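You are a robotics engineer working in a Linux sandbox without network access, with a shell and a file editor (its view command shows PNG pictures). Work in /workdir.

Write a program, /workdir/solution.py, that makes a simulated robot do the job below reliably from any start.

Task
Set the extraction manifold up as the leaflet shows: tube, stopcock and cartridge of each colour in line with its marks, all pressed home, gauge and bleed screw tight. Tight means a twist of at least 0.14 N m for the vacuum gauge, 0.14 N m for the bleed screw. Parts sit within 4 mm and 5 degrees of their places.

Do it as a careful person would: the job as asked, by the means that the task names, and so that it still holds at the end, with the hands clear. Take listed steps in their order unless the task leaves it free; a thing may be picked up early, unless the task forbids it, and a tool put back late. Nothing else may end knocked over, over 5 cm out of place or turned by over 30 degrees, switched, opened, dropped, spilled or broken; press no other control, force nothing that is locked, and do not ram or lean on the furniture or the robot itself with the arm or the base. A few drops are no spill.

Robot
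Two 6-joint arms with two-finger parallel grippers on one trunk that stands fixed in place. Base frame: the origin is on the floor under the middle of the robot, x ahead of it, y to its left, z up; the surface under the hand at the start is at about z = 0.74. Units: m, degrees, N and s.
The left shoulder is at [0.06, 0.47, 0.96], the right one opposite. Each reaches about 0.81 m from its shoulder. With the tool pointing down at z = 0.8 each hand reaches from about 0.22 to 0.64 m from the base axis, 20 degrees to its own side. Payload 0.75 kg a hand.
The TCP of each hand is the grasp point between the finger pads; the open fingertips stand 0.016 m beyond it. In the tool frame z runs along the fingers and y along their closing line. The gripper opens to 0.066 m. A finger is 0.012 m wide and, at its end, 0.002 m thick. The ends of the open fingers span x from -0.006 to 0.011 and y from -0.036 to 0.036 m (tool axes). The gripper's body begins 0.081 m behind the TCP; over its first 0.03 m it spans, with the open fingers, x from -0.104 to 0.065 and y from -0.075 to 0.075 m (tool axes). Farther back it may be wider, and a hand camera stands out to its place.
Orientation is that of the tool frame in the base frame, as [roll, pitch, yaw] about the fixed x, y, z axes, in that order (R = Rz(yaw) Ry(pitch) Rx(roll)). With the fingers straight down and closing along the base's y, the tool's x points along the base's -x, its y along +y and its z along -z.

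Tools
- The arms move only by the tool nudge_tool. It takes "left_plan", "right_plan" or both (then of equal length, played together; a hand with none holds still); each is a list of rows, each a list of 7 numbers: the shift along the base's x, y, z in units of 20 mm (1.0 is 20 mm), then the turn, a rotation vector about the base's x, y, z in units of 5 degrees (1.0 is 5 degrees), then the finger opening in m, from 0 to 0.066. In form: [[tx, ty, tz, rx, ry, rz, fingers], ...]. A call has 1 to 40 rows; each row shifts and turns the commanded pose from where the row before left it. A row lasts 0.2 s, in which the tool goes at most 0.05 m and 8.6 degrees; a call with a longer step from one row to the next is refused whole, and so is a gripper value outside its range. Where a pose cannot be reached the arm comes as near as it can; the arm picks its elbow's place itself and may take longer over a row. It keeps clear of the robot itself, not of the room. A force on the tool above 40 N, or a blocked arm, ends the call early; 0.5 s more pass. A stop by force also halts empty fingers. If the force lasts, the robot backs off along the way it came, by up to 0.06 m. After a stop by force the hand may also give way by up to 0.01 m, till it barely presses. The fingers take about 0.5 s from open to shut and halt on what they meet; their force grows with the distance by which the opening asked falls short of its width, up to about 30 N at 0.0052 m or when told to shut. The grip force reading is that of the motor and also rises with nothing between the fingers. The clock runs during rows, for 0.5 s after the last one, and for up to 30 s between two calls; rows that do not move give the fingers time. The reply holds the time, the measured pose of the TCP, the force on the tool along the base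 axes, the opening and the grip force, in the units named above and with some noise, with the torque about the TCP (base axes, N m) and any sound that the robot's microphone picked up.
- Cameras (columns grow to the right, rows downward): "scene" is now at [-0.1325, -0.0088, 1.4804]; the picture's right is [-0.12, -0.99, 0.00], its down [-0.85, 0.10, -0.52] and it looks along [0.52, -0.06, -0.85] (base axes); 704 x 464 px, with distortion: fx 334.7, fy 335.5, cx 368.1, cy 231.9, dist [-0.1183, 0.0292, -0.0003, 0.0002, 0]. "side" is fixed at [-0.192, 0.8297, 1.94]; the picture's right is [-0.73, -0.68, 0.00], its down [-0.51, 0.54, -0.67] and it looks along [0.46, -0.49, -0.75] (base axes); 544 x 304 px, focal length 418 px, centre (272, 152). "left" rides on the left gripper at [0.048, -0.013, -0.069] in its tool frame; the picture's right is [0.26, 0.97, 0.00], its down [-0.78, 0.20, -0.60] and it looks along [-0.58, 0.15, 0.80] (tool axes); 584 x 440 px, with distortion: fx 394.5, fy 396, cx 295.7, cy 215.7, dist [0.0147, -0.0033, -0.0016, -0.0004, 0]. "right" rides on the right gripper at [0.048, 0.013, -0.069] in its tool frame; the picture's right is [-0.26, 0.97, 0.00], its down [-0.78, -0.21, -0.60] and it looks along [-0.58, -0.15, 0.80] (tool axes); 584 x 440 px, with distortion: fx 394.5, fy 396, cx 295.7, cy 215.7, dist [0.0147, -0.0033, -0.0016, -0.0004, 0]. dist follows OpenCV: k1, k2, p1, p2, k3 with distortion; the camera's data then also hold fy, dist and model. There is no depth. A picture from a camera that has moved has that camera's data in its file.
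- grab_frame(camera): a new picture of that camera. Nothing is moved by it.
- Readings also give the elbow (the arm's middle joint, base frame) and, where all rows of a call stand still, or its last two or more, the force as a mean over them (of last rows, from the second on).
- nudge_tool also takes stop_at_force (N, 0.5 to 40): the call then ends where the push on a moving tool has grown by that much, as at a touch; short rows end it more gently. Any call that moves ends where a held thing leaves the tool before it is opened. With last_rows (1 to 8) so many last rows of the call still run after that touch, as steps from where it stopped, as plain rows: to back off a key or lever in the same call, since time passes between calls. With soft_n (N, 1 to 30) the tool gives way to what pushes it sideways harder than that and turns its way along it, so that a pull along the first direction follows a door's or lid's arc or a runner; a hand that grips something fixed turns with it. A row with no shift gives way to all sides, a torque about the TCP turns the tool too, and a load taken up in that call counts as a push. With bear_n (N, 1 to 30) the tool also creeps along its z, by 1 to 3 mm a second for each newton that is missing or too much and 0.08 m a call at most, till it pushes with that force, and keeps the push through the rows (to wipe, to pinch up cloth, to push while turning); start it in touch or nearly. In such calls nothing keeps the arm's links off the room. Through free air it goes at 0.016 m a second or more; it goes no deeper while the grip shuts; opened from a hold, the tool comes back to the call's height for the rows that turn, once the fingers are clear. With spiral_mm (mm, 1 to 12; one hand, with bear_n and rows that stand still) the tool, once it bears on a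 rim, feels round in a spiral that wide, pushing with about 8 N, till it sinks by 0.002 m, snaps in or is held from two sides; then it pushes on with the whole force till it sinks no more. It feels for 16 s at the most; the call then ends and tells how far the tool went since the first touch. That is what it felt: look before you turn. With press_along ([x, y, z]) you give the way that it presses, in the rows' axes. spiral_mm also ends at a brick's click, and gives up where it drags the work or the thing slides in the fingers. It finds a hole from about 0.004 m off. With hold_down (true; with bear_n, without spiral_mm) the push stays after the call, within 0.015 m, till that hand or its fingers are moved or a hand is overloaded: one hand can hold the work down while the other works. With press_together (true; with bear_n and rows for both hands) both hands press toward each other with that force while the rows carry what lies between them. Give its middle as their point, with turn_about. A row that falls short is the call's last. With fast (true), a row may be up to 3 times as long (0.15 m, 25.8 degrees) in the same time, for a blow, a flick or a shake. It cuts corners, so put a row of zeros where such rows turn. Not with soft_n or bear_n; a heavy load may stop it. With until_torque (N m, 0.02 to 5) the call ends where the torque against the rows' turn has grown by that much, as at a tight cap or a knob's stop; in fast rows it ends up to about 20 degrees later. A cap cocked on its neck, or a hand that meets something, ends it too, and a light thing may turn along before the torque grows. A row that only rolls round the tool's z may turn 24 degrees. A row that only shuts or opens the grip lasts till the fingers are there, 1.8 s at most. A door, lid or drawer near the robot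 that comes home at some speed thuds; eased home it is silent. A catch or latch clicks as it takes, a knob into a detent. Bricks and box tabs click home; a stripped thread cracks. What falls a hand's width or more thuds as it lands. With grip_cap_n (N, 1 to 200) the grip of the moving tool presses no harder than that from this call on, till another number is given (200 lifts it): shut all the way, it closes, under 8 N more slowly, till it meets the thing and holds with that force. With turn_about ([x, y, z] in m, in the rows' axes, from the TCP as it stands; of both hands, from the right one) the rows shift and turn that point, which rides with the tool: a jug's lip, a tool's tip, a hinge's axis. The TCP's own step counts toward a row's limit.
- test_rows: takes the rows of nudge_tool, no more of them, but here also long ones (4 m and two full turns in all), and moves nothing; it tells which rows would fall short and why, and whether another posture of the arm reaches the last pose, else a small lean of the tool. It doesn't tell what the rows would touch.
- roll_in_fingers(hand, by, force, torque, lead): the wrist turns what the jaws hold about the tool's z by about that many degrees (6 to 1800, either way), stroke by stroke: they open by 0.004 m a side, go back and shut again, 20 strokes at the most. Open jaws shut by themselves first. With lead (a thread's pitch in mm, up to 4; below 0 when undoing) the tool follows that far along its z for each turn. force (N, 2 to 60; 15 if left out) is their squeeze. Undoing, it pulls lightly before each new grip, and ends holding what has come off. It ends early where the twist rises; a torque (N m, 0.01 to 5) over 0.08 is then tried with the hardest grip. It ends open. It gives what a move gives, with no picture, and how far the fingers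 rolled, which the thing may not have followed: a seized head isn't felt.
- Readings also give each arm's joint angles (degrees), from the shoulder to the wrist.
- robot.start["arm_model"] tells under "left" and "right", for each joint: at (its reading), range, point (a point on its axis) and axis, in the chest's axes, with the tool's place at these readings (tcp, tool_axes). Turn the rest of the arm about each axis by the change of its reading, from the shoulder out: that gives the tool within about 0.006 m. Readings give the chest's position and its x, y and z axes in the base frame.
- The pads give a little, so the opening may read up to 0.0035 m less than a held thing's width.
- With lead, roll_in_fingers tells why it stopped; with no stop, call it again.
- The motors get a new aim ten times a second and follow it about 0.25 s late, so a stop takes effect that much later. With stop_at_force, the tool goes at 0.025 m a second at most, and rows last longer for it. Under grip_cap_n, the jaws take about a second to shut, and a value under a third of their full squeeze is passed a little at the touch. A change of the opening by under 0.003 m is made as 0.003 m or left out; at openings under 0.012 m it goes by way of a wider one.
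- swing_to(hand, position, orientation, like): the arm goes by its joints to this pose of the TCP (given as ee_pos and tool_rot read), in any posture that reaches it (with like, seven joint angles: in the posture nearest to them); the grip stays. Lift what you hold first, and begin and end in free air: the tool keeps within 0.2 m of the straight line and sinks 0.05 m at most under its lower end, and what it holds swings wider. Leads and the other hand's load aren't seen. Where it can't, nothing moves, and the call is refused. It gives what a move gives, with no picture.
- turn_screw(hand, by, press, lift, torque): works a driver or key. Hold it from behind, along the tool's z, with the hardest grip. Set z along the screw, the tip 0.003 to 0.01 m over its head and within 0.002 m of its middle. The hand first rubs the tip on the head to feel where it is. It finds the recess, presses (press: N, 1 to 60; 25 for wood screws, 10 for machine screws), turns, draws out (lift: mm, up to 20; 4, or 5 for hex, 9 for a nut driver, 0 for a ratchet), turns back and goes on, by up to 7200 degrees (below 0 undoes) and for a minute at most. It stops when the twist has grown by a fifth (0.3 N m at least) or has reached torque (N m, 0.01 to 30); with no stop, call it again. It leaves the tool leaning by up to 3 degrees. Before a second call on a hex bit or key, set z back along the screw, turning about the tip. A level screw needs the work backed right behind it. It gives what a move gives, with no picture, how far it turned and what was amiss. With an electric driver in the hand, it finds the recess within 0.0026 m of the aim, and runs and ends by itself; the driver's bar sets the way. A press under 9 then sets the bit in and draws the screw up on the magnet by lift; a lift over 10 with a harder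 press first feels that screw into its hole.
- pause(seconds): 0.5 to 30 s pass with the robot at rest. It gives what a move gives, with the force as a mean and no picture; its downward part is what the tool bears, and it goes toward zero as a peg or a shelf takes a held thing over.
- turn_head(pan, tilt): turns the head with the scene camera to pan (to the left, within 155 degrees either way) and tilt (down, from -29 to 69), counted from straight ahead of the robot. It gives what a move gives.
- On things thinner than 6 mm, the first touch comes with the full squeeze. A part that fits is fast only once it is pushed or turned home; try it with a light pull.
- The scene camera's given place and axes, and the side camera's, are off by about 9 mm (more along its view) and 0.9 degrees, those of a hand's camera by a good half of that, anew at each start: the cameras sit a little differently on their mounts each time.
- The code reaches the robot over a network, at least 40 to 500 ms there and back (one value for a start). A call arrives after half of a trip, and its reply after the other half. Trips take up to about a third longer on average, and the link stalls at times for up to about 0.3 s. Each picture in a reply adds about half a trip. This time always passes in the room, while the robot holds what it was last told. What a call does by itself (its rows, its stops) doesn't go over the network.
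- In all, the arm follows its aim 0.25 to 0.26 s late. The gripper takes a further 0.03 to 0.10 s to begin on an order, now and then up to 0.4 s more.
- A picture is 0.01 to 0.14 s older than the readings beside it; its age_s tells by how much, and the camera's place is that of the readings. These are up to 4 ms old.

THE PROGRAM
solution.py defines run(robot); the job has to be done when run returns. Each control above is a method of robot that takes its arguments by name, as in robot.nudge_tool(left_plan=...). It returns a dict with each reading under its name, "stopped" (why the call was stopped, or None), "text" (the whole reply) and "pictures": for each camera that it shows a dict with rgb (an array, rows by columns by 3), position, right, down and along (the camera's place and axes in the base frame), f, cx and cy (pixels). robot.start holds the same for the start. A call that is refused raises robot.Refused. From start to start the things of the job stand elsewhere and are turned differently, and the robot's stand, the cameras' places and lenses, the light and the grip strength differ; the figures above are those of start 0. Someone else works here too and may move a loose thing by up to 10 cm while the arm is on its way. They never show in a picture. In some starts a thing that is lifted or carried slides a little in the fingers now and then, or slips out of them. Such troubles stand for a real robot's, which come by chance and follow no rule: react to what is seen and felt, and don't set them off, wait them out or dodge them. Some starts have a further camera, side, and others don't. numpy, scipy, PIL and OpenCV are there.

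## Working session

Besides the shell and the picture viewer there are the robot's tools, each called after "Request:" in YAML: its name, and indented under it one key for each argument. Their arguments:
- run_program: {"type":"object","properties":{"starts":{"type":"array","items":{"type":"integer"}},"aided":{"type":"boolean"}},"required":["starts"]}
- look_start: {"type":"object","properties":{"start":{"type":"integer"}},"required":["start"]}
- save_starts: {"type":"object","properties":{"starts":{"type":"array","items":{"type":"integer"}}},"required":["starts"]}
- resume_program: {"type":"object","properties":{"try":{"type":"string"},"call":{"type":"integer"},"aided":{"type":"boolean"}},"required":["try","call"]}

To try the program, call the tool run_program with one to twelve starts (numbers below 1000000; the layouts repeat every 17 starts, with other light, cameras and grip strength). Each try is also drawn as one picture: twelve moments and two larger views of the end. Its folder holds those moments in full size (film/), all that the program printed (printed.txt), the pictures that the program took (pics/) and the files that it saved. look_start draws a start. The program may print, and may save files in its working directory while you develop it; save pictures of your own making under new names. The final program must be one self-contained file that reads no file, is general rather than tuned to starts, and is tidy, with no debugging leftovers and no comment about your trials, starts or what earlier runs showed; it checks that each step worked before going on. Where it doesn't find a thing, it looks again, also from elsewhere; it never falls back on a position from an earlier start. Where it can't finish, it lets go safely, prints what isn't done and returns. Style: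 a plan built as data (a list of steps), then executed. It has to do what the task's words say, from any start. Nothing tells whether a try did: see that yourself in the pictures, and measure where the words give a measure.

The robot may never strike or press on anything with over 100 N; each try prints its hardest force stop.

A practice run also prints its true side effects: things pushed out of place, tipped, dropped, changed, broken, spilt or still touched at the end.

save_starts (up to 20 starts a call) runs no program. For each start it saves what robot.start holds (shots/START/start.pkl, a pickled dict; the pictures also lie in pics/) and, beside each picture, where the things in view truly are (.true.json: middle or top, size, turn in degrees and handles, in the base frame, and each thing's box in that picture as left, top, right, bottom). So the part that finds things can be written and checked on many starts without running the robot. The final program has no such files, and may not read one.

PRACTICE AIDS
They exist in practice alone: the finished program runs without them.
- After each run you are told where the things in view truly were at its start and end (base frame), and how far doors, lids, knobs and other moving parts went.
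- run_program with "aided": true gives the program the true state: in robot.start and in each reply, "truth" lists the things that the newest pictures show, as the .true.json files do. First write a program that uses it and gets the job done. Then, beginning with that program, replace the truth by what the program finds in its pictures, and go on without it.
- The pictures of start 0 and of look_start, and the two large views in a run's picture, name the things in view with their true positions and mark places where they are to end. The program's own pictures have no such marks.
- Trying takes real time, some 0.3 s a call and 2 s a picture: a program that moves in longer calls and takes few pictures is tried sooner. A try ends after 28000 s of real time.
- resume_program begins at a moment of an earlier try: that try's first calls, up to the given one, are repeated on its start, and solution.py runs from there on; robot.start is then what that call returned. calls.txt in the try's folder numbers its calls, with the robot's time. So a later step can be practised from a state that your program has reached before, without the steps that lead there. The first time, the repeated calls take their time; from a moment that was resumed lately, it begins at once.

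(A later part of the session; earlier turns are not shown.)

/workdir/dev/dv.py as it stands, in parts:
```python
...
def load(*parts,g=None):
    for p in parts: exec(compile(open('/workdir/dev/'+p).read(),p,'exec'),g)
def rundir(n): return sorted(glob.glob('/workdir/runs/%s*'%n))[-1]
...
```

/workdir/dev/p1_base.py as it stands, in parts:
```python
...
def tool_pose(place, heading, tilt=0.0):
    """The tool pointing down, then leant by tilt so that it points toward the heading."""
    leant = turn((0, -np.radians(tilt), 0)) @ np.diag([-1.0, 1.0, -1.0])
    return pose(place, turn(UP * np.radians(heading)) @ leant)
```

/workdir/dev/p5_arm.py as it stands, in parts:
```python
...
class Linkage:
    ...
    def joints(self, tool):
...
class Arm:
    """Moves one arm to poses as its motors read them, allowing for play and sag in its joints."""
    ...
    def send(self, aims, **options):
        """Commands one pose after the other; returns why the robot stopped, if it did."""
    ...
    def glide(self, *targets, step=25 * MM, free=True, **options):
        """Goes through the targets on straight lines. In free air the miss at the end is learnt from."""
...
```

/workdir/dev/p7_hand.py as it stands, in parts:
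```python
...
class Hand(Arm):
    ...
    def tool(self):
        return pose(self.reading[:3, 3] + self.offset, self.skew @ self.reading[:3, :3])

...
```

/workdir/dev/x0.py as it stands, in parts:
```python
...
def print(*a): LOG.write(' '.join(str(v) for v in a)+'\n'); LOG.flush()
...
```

```bash
cd /workdir/dev; cat > t26.py <<'P'
from dv import *
D=pickle.load(open(rundir('012')+'/D.pkl','rb')); C=np.array([d[1][-1] for d in D]); Q=np.array([d[2] for d in D]); T=np.array([d[4].T@d[3] for d in D])
print(Q[0]); np.set_printoptions(precision=2,floatmode='fixed',sign=' ')
for i in range(0,50): print(i,Q[i]-Q[0],(C-Q)[i,:3],T[i,:3],D[i][3][:3].round(0))
P
python t26.py
```

```text
[30.539 38.055 58.187  0.136 82.819 10.221]
0 [ 0.00  0.00  0.00  0.00  0.00  0.00] [ 0.06  0.95 -1.31] [ 0.44  1.05  2.95] [-10.00  -5.00  -2.00]
1 [ 0.09  0.55 -0.32 -0.04  0.69  0.10] [ 0.02  0.54 -0.89] [ 0.06  0.76  1.91] [-6.00 -3.00 -1.00]
2 [ 0.08  0.63 -0.43  0.04  0.61  0.08] [ 0.08  0.62 -0.68] [ 0.15  1.09  2.73] [-9.00 -5.00 -2.00]
3 [ 0.07  0.62 -0.14  0.04  0.32  0.06] [ 0.14  0.77 -0.87] [-0.16 -2.38 -2.55] [ 6.00  3.00  4.00]
4 [ 0.04  0.61 -0.03  0.38  0.37  0.00] [ 0.22  0.94 -0.88] [ 0.00 -1.44 -0.74] [-0.00 -0.00  3.00]
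5 [ 0.09  0.90 -0.08  0.35  0.55  0.06] [ 0.22  0.80 -0.73] [ 0.02 -0.39  0.60] [-4.00 -2.00  1.00]
6 [ 0.19  0.93  0.06  0.39  0.57  0.24] [ 0.18  0.92 -0.77] [-0.02 -1.74 -1.31] [ 1.00  1.00  3.00]
7 [ 0.22  1.24  0.03  0.36  0.70  0.28] [ 0.19  0.76 -0.64] [-0.18 -1.04 -0.51] [-0.00 -1.00  2.00]
8 [ 0.32  1.33  0.17  0.32  0.78  0.38] [ 0.14  0.81 -0.67] [-0.31 -2.02 -1.73] [ 3.00  1.00  3.00]
9 [ 0.34  1.57  0.29  0.30  0.83  0.40] [ 0.18  0.73 -0.70] [-0.08 -0.38  0.62] [-4.00 -2.00  1.00]
10 [ 0.44  1.62  0.83  0.59  0.69  0.46] [ 0.13  0.83 -1.14] [ 0.10 -1.69 -1.97] [ 4.00  3.00  3.00]
11 [ 0.47  1.64  0.96  0.51  0.66  0.50] [ 0.14  0.95 -1.17] [-0.10 -0.92 -0.09] [-2.00 -1.00  2.00]
12 [ 0.50  1.94  0.84  0.60  0.87  0.62] [ 0.17  0.80 -0.94] [-0.39 -0.76  0.09] [-2.00 -2.00  1.00]
13 [ 0.47  2.11  0.92  0.67  1.01  0.59] [ 0.24  0.79 -0.93] [-0.15 -0.03  1.16] [-5.00 -3.00  0.00]
14 [ 0.51  2.18  0.85  0.59  1.13  0.64] [ 0.25  0.87 -0.76] [ 0.22 -1.73 -1.38] [ 2.00  2.00  3.00]
15 [ 0.51  2.38  0.96  0.65  1.11  0.62] [ 0.31  0.81 -0.77] [-0.19 -1.62 -1.01] [ 1.00 -0.00  3.00]
16 [ 0.66  2.52  1.11  0.61  1.13  0.67] [ 0.21  0.82 -0.82] [ 0.19 -2.01 -1.78] [ 2.00  2.00  3.00]
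17 [ 0.76  2.53  1.21  0.64  1.12  0.77] [ 0.15  0.96 -0.82] [-0.24 -1.48 -1.23] [ 2.00  0.00  2.00]
18 [ 0.80  3.04  1.31  0.75  1.62  0.79] [ 0.17  0.61 -0.81] [ 0.13 -0.20  1.53] [-7.00 -4.00  1.00]
19 [ 0.86  3.08  1.26  0.76  1.62  0.85] [ 0.15  0.71 -0.67] [-0.04 -1.92 -1.20] [ 1.00  0.00  4.00]
20 [ 0.84  3.08  1.67  1.03  1.57  0.80] [ 0.22  0.87 -0.98] [-0.14 -1.04 -0.95] [ 2.00  1.00  2.00]
21 [ 0.96  3.41  1.69  1.06  1.83  0.91] [ 0.15  0.69 -0.89] [-0.06  0.47  2.43] [-9.00 -6.00  0.00]
22 [ 0.97  3.47  1.58  0.98  1.99  0.92] [ 0.10  0.47 -0.89] [-0.18 -0.42  0.47] [-2.00 -2.00  2.00]
23 [ 0.98  3.40  1.70  0.97  1.84  0.93] [ 0.03  0.40 -1.11] [ 0.02  0.89  2.71] [-9.00 -5.00 -0.00]
24 [ 0.97  3.49  1.52  0.96  1.93  0.92] [-0.01  0.15 -1.02] [-0.11  0.97  2.26] [-6.00 -4.00 -0.00]
25 [ 0.95  3.53  1.40  0.92  1.82  0.91] [-0.04 -0.03 -1.01] [ 0.00  1.85  3.76] [-11.00  -7.00  -2.00]
26 [ 0.79  3.43  1.46  0.96  1.64  0.65] [ 0.07 -0.08 -1.17] [ 0.27  0.31  0.58] [-1.00 -0.00  0.00]
27 [ 0.77  3.48  1.43  0.97  1.11  0.73] [ 0.04 -0.29 -1.24] [ 0.26 -0.78 -1.62] [ 5.00  4.00  1.00]
28 [ 0.73  3.46  1.43  0.96  1.13  0.68] [ 0.04 -0.42 -1.34] [ 0.19  1.76  2.14] [-6.00 -3.00 -3.00]
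29 [ 0.61  3.48  1.30  0.94  1.15  0.58] [ 0.10 -0.58 -1.31] [ 0.30  1.71  2.05] [-5.00 -2.00 -2.00]
30 [ 0.59  3.51  0.76  0.97  1.35  0.56] [ 0.07 -0.76 -0.87] [ 0.29  2.25  3.41] [-10.00  -5.00  -3.00]
31 [ 0.59  3.49  0.67  0.66  1.41  0.60] [ 0.02 -0.89 -0.88] [-0.14  1.74  1.88] [-3.00 -2.00 -3.00]
32 [ 0.61  3.41  0.75  0.51  1.14  0.63] [-0.04 -0.96 -1.06] [-0.18  0.37 -0.81] [ 5.00  2.00 -1.00]
33 [ 0.46  3.40  0.74  0.52  0.74  0.48] [ 0.05 -1.10 -1.15] [-0.25 -0.60 -2.89] [ 11.00   6.00   0.00]
34 [ 0.45  3.33  0.72  0.52  0.84  0.47] [ 0.01 -1.18 -1.23] [-0.13  2.54  2.52] [-5.00 -3.00 -5.00]
35 [ 0.40  3.29  0.69  0.50  0.81  0.53] [ 0.01 -1.29 -1.30] [ 0.34  1.47  1.07] [-1.00 -0.00 -3.00]
36 [ 0.37  3.32  0.48  0.44  0.69  0.50] [-0.00 -1.48 -1.19] [ 0.66  0.22 -2.39] [10.00  7.00 -2.00]
37 [ 0.36  3.28  0.20  0.41  0.82  0.50] [-0.05 -1.58 -1.00] [ 0.44  2.00  1.96] [-4.00 -2.00 -4.00]
38 [ 0.27  3.17  0.26  0.28  0.79  0.43] [-0.01 -1.62 -1.17] [-0.28  2.17  0.92] [ 1.00  0.00 -4.00]
39 [ 0.26  3.21 -0.36  0.31  0.96  0.42] [-0.05 -1.81 -0.64] [-0.00  2.90  2.30] [-3.00 -2.00 -6.00]
40 [ 0.29  3.06 -0.37  0.13  0.74  0.46] [-0.12 -1.82 -0.74] [ 0.32  1.30 -0.54] [ 5.00  4.00 -3.00]
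41 [ 0.22  3.08 -0.57  0.11  0.83  0.40] [-0.11 -1.98 -0.64] [ 0.02  0.93 -0.80] [ 6.00  3.00 -2.00]
42 [ 0.08  2.64 -0.49  0.14  0.36 -0.24] [-0.01 -1.69 -0.82] [ 0.61 -0.11 -2.87] [11.00  8.00 -1.00]
43 [-0.04  2.44 -0.62  0.09  0.40 -0.35] [ 0.06 -1.64 -0.79] [-0.20 -0.62 -3.30] [ 13.00   7.00   0.00]
44 [-0.02  2.29 -0.61  0.05  0.35 -0.33] [-0.01 -1.64 -0.90] [ 0.12  2.87  1.81] [-2.00 -1.00 -6.00]
45 [-0.03  2.14 -0.69 -0.11  0.20 -0.32] [-0.05 -1.64 -0.92] [ 0.76  0.20 -2.35] [10.00  7.00 -1.00]
46 [-0.01  2.09 -0.74 -0.13  0.20 -0.29] [-0.13 -1.74 -0.97] [ 0.18  2.81  2.30] [-4.00 -2.00 -5.00]
47 [ 0.01  2.06 -0.85 -0.25  0.25 -0.26] [-0.19 -1.86 -0.96] [ 0.21  2.29  1.60] [-2.00 -0.00 -4.00]
48 [-0.10  1.98 -0.79 -0.18  0.07 -0.37] [-0.04 -1.63 -0.92] [-0.22  1.42 -0.57] [ 6.00  3.00 -3.00]
49 [-0.09  1.85 -0.62 -0.22 -0.18 -0.36] [-0.00 -1.35 -0.99] [ 0.29 -1.36 -5.08] [ 18.00  11.00   1.00]
```

```bash
cd /workdir/dev; cat > e9.py <<'P'
def run(robot):
    a=Arm(robot,'right'); rng=np.random.default_rng(0); D=[]
    def cmd(qs,tag):
        t0=a.reply['clock']; a.send([a.linkage.tool(q) for q in qs]); r=a.reply
        D.append((tag,np.degrees(qs),np.degrees(a.joints),np.delete(r['right_joint angles'],2),r['clock']-t0,r['text']))
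    cmd([a.joints]*2,'0')
    P=tool_pose((0.52,-0.2,0.92),20); a.glide(P); q0=a.linkage.joints(a.aim); PL=np.radians([.15,1.2,.45,.15,.3,.2])
    for A,n,s in((1,1,1),(1,3,1),(2.5,1,1),(2.5,3,1),(2.5,6,1),(1,1,-1),(1,3,-1),(2.5,3,-1)):
        for k in range(7):
            q=q0+rng.uniform(-1,1,6)*np.radians(0.4); d=s*(np.radians(A)*np.array([.5,.7,1,1,1,1])+2*PL)
            cmd([q-d]*3+[q-d*(1-(i+1)/n) for i in range(n)]+[q],'all %s %s %s'%(A,n,s))
    W=np.array([0,0,0,1,1,1]); q0=q0+PL*0.8*(1-W)
    for A,n,s in((1,1,1),(1,3,1),(2,1,1),(2,3,1),(1,1,-1),(2,2,-1)):
        for k in range(7):
            q=q0+rng.uniform(-1,1,6)*np.radians(0.4)*W; d=s*(np.radians(A)+2*PL)*W
            cmd([q-d]*3+[q-d*(1-(i+1)/n) for i in range(n)]+[q],'wrist %s %s %s'%(A,n,s))
    _pk.dump(D,open('D.pkl','wb'))
P
LIB="p1_base.py p2_solids.py p3_vision.py p4_things.py p5_arm.py p6_bench.py p7_hand.py p8_racks.py"; ./mk.sh $LIB dbg.py e9.py
cat > t26.py <<'P'
from dv import *
D=pickle.load(open(rundir('013')+'/D.pkl','rb')); C=np.array([d[1][-1] for d in D]); Q=np.array([d[2] for d in D]); R=np.array([d[3] for d in D]); tag=np.array([d[0] for d in D])
np.set_printoptions(precision=2,floatmode='fixed',sign=' '); print(D[5][5]); print('ik-read',(Q-R).std(0))
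for t in dict.fromkeys(tag):
    m=tag==t; E=(C-R)[m][1:] if m.sum()>1 else (C-R)[m]; print('%-14s'%t,E.mean(0),E.std(0),np.mean([d[4] for d in D if d[0]==t]).round(1))
P
```

```text
(no output)
```

Request:
run_program:
  starts: [13]
  aided: true

```text
start 13: the program ran to its end; ended at 205 s after 100 calls; force stops 0; side effects: none; picture: runs/013_start13/film.png
truly, at the start (base frame, m): manifold tank middle [0.481, 0.019, 0.787], turned -1.0 degrees; tube carrier middle [0.379, 0.368, 0.782], turned -100.0 degrees; manifold lid middle [0.353, -0.316, 0.765], turned -97.0 degrees; red collection tube middle [0.472, 0.263, 0.781], turned -91.0 degrees; yellow collection tube middle [0.473, 0.374, 0.781], turned -91.0 degrees; green collection tube middle [0.471, 0.226, 0.781], turned -91.0 degrees; blue collection tube middle [0.472, 0.337, 0.781], turned -91.0 degrees; purple collection tube middle [0.472, 0.3, 0.781], turned -91.0 degrees; red stopcock middle [0.445, -0.31, 0.766], turned -90.0 degrees; red cartridge middle [0.564, 0.322, 0.781], turned -89.0 degrees; yellow stopcock middle [0.445, -0.347, 0.766], turned -90.0 degrees; yellow cartridge middle [0.565, 0.211, 0.781], turned -89.0 degrees; green stopcock middle [0.445, -0.236, 0.766], turned -90.0 degrees; green cartridge middle [0.564, 0.285, 0.781], turned -89.0 degrees; blue stopcock middle [0.445, -0.384, 0.766], turned -90.0 degrees; blue cartridge middle [0.563, 0.359, 0.781], turned -89.0 degrees
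truly, at the end (base frame, m): manifold tank middle [0.481, 0.019, 0.787], turned -1.0 degrees; tube carrier middle [0.379, 0.368, 0.782], turned -100.0 degrees; manifold lid middle [0.353, -0.316, 0.765], turned -97.0 degrees; red collection tube middle [0.472, 0.263, 0.781], turned -91.0 degrees; yellow collection tube middle [0.473, 0.374, 0.781], turned -91.0 degrees; green collection tube middle [0.471, 0.226, 0.781], turned -91.0 degrees; blue collection tube middle [0.472, 0.337, 0.781], turned -91.0 degrees; purple collection tube middle [0.472, 0.3, 0.781], turned -91.0 degrees; red stopcock middle [0.445, -0.31, 0.766], turned -90.0 degrees; red cartridge middle [0.564, 0.322, 0.781], turned -89.0 degrees; yellow stopcock middle [0.445, -0.347, 0.766], turned -90.0 degrees; yellow cartridge middle [0.565, 0.211, 0.781], turned -89.0 degrees; green stopcock middle [0.445, -0.236, 0.766], turned -90.0 degrees; green cartridge middle [0.564, 0.285, 0.781], turned -89.0 degrees; blue stopcock middle [0.445, -0.384, 0.766], turned -90.0 degrees; blue cartridge middle [0.563, 0.359, 0.781], turned -89.0 degrees
```

```bash
cd /workdir/dev; python t26.py
```

```text
clock: 12.3
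left_ee_pos: [0.2862, 0.0462, 1.0492]
left_tool_rot: [179.3, -0.2, 179.9]
left_contact_force: [-0.2, 0.4, 1.0]
left_torque: [-0.03, 0.02, -0.04]
left_grip_width: 0.0661
left_finger_force: 0.0
left_joint angles: [62.0, 26.4, 0.0, 54.7, -0.1, 99.7, 61.8]
left_elbow: [0.1481, 0.3049, 1.2021]
right_ee_pos: [0.5191, -0.1965, 0.9289]
right_tool_rot: [179.3, 1.5, -159.6]
right_contact_force: [2.4, 1.8, 3.9]
right_torque: [0.05, -0.15, 0.03]
right_grip_width: 0.0661
right_finger_force: 0.1
right_joint angles: [30.6, 37.7, 0.0, 58.4, 0.4, 82.3, 10.1]
right_elbow: [0.2591, -0.352, 1.1611]
right joints allow a turn about the tool's z of: [160.0, -180.0]
chest position: [-0.0, 0.0001, 0.9599]
chest axes: [[1.0, 0.0, 0.0], [0.0, 1.0, 0.0], [0.0, 0.0, 1.0]]
head pan, tilt: [-6.9, 52.3]
ik-read [ 0.03  0.04  0.07  0.04  0.06  0.05]
0              [-0.02 -0.07  0.10 -0.03 -0.10 -0.03] [ 0.00  0.00  0.00  0.00  0.00  0.00] 1.0
all 1 1 1      [ 0.18  0.78 -0.52 -0.10  0.72  0.30] [ 0.09  0.21  0.39  0.17  0.34  0.13] 1.7
all 1 3 1      [ 0.17  0.69 -0.41 -0.16  0.69  0.40] [ 0.11  0.08  0.21  0.14  0.21  0.25] 2.2
all 2.5 1 1    [ 0.24  0.57 -0.21 -0.06  0.52  0.34] [ 0.12  0.36  0.61  0.10  0.36  0.28] 2.1
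all 2.5 3 1    [ 0.18  0.58 -0.31 -0.10  0.45  0.25] [ 0.08  0.03  0.26  0.17  0.13  0.10] 2.3
all 2.5 6 1    [ 0.15  0.49 -0.12 -0.10  0.50  0.22] [ 0.07  0.17  0.36  0.07  0.28  0.15] 2.9
all 1 1 -1     [-0.04 -2.21 -0.76 -0.46  0.05  0.07] [ 0.06  0.18  0.32  0.16  0.27  0.17] 1.8
all 1 3 -1     [-0.11 -2.12 -0.66 -0.42 -0.09  0.11] [ 0.09  0.21  0.40  0.10  0.22  0.14] 2.1
all 2.5 3 -1   [-0.15 -2.15 -0.65 -0.43 -0.15 -0.14] [ 0.04  0.28  0.53  0.09  0.23  0.13] 2.3
wrist 1 1 1    [-0.03 -1.04 -0.39 -0.16  0.66  0.34] [ 0.00  0.05  0.16  0.04  0.27  0.06] 1.7
wrist 1 3 1    [-0.01 -0.84 -1.03 -0.13  0.98  0.29] [ 0.04  0.05  0.16  0.09  0.35  0.13] 2.1
wrist 2 1 1    [ 0.02 -0.65 -1.09 -0.08  0.81  0.30] [ 0.05  0.05  0.05  0.11  0.27  0.11] 1.7
wrist 2 3 1    [ 0.07 -0.50 -1.06 -0.14  0.90  0.34] [ 0.00  0.04  0.13  0.16  0.24  0.14] 2.1
wrist 1 1 -1   [ 0.07 -0.39 -0.94 -0.48  0.26  0.14] [ 0.00  0.00  0.07  0.12  0.24  0.14] 1.7
wrist 2 2 -1   [-0.03 -0.39 -0.71 -0.50  0.18  0.00] [ 0.00  0.00  0.05  0.13  0.14  0.12] 2.0
```

```bash
cd /workdir; ls; ls dev; wc -l dev/p*.py dev/dbg.py
```

```text
__pycache__
dev
pics
runs
shots
solution.py
start0
TR.pkl
dbg.py
dv.py
e1.py
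e2.py
e3.py
e4.py
e5.py
e6.py
e7.py
e8.py
e9.py
geo.py
mk.sh
mont.py
p1_base.py
p2_solids.py
p3_vision.py
p4_things.py
p5_arm.py
p6_bench.py
p7_hand.py
p8_racks.py
plot.py
t1.py
t10.py
t11.py
t12.py
t13.py
t14.py
t15.py
t16.py
t17.py
t18.py
t19.py
t2.py
t20.py
t21.py
t22.py
t23.py
t24.py
t25.py
t26.py
t3.py
t4.py
t5.py
t6.py
t7.py
t8.py
t9.py
x0.py
   92 dev/p1_base.py
  161 dev/p2_solids.py
  289 dev/p3_vision.py
  157 dev/p4_things.py
  150 dev/p5_arm.py
   56 dev/p6_bench.py
  164 dev/p7_hand.py
   50 dev/p8_racks.py
   13 dev/plot.py
   42 dev/dbg.py
 1174 total
```

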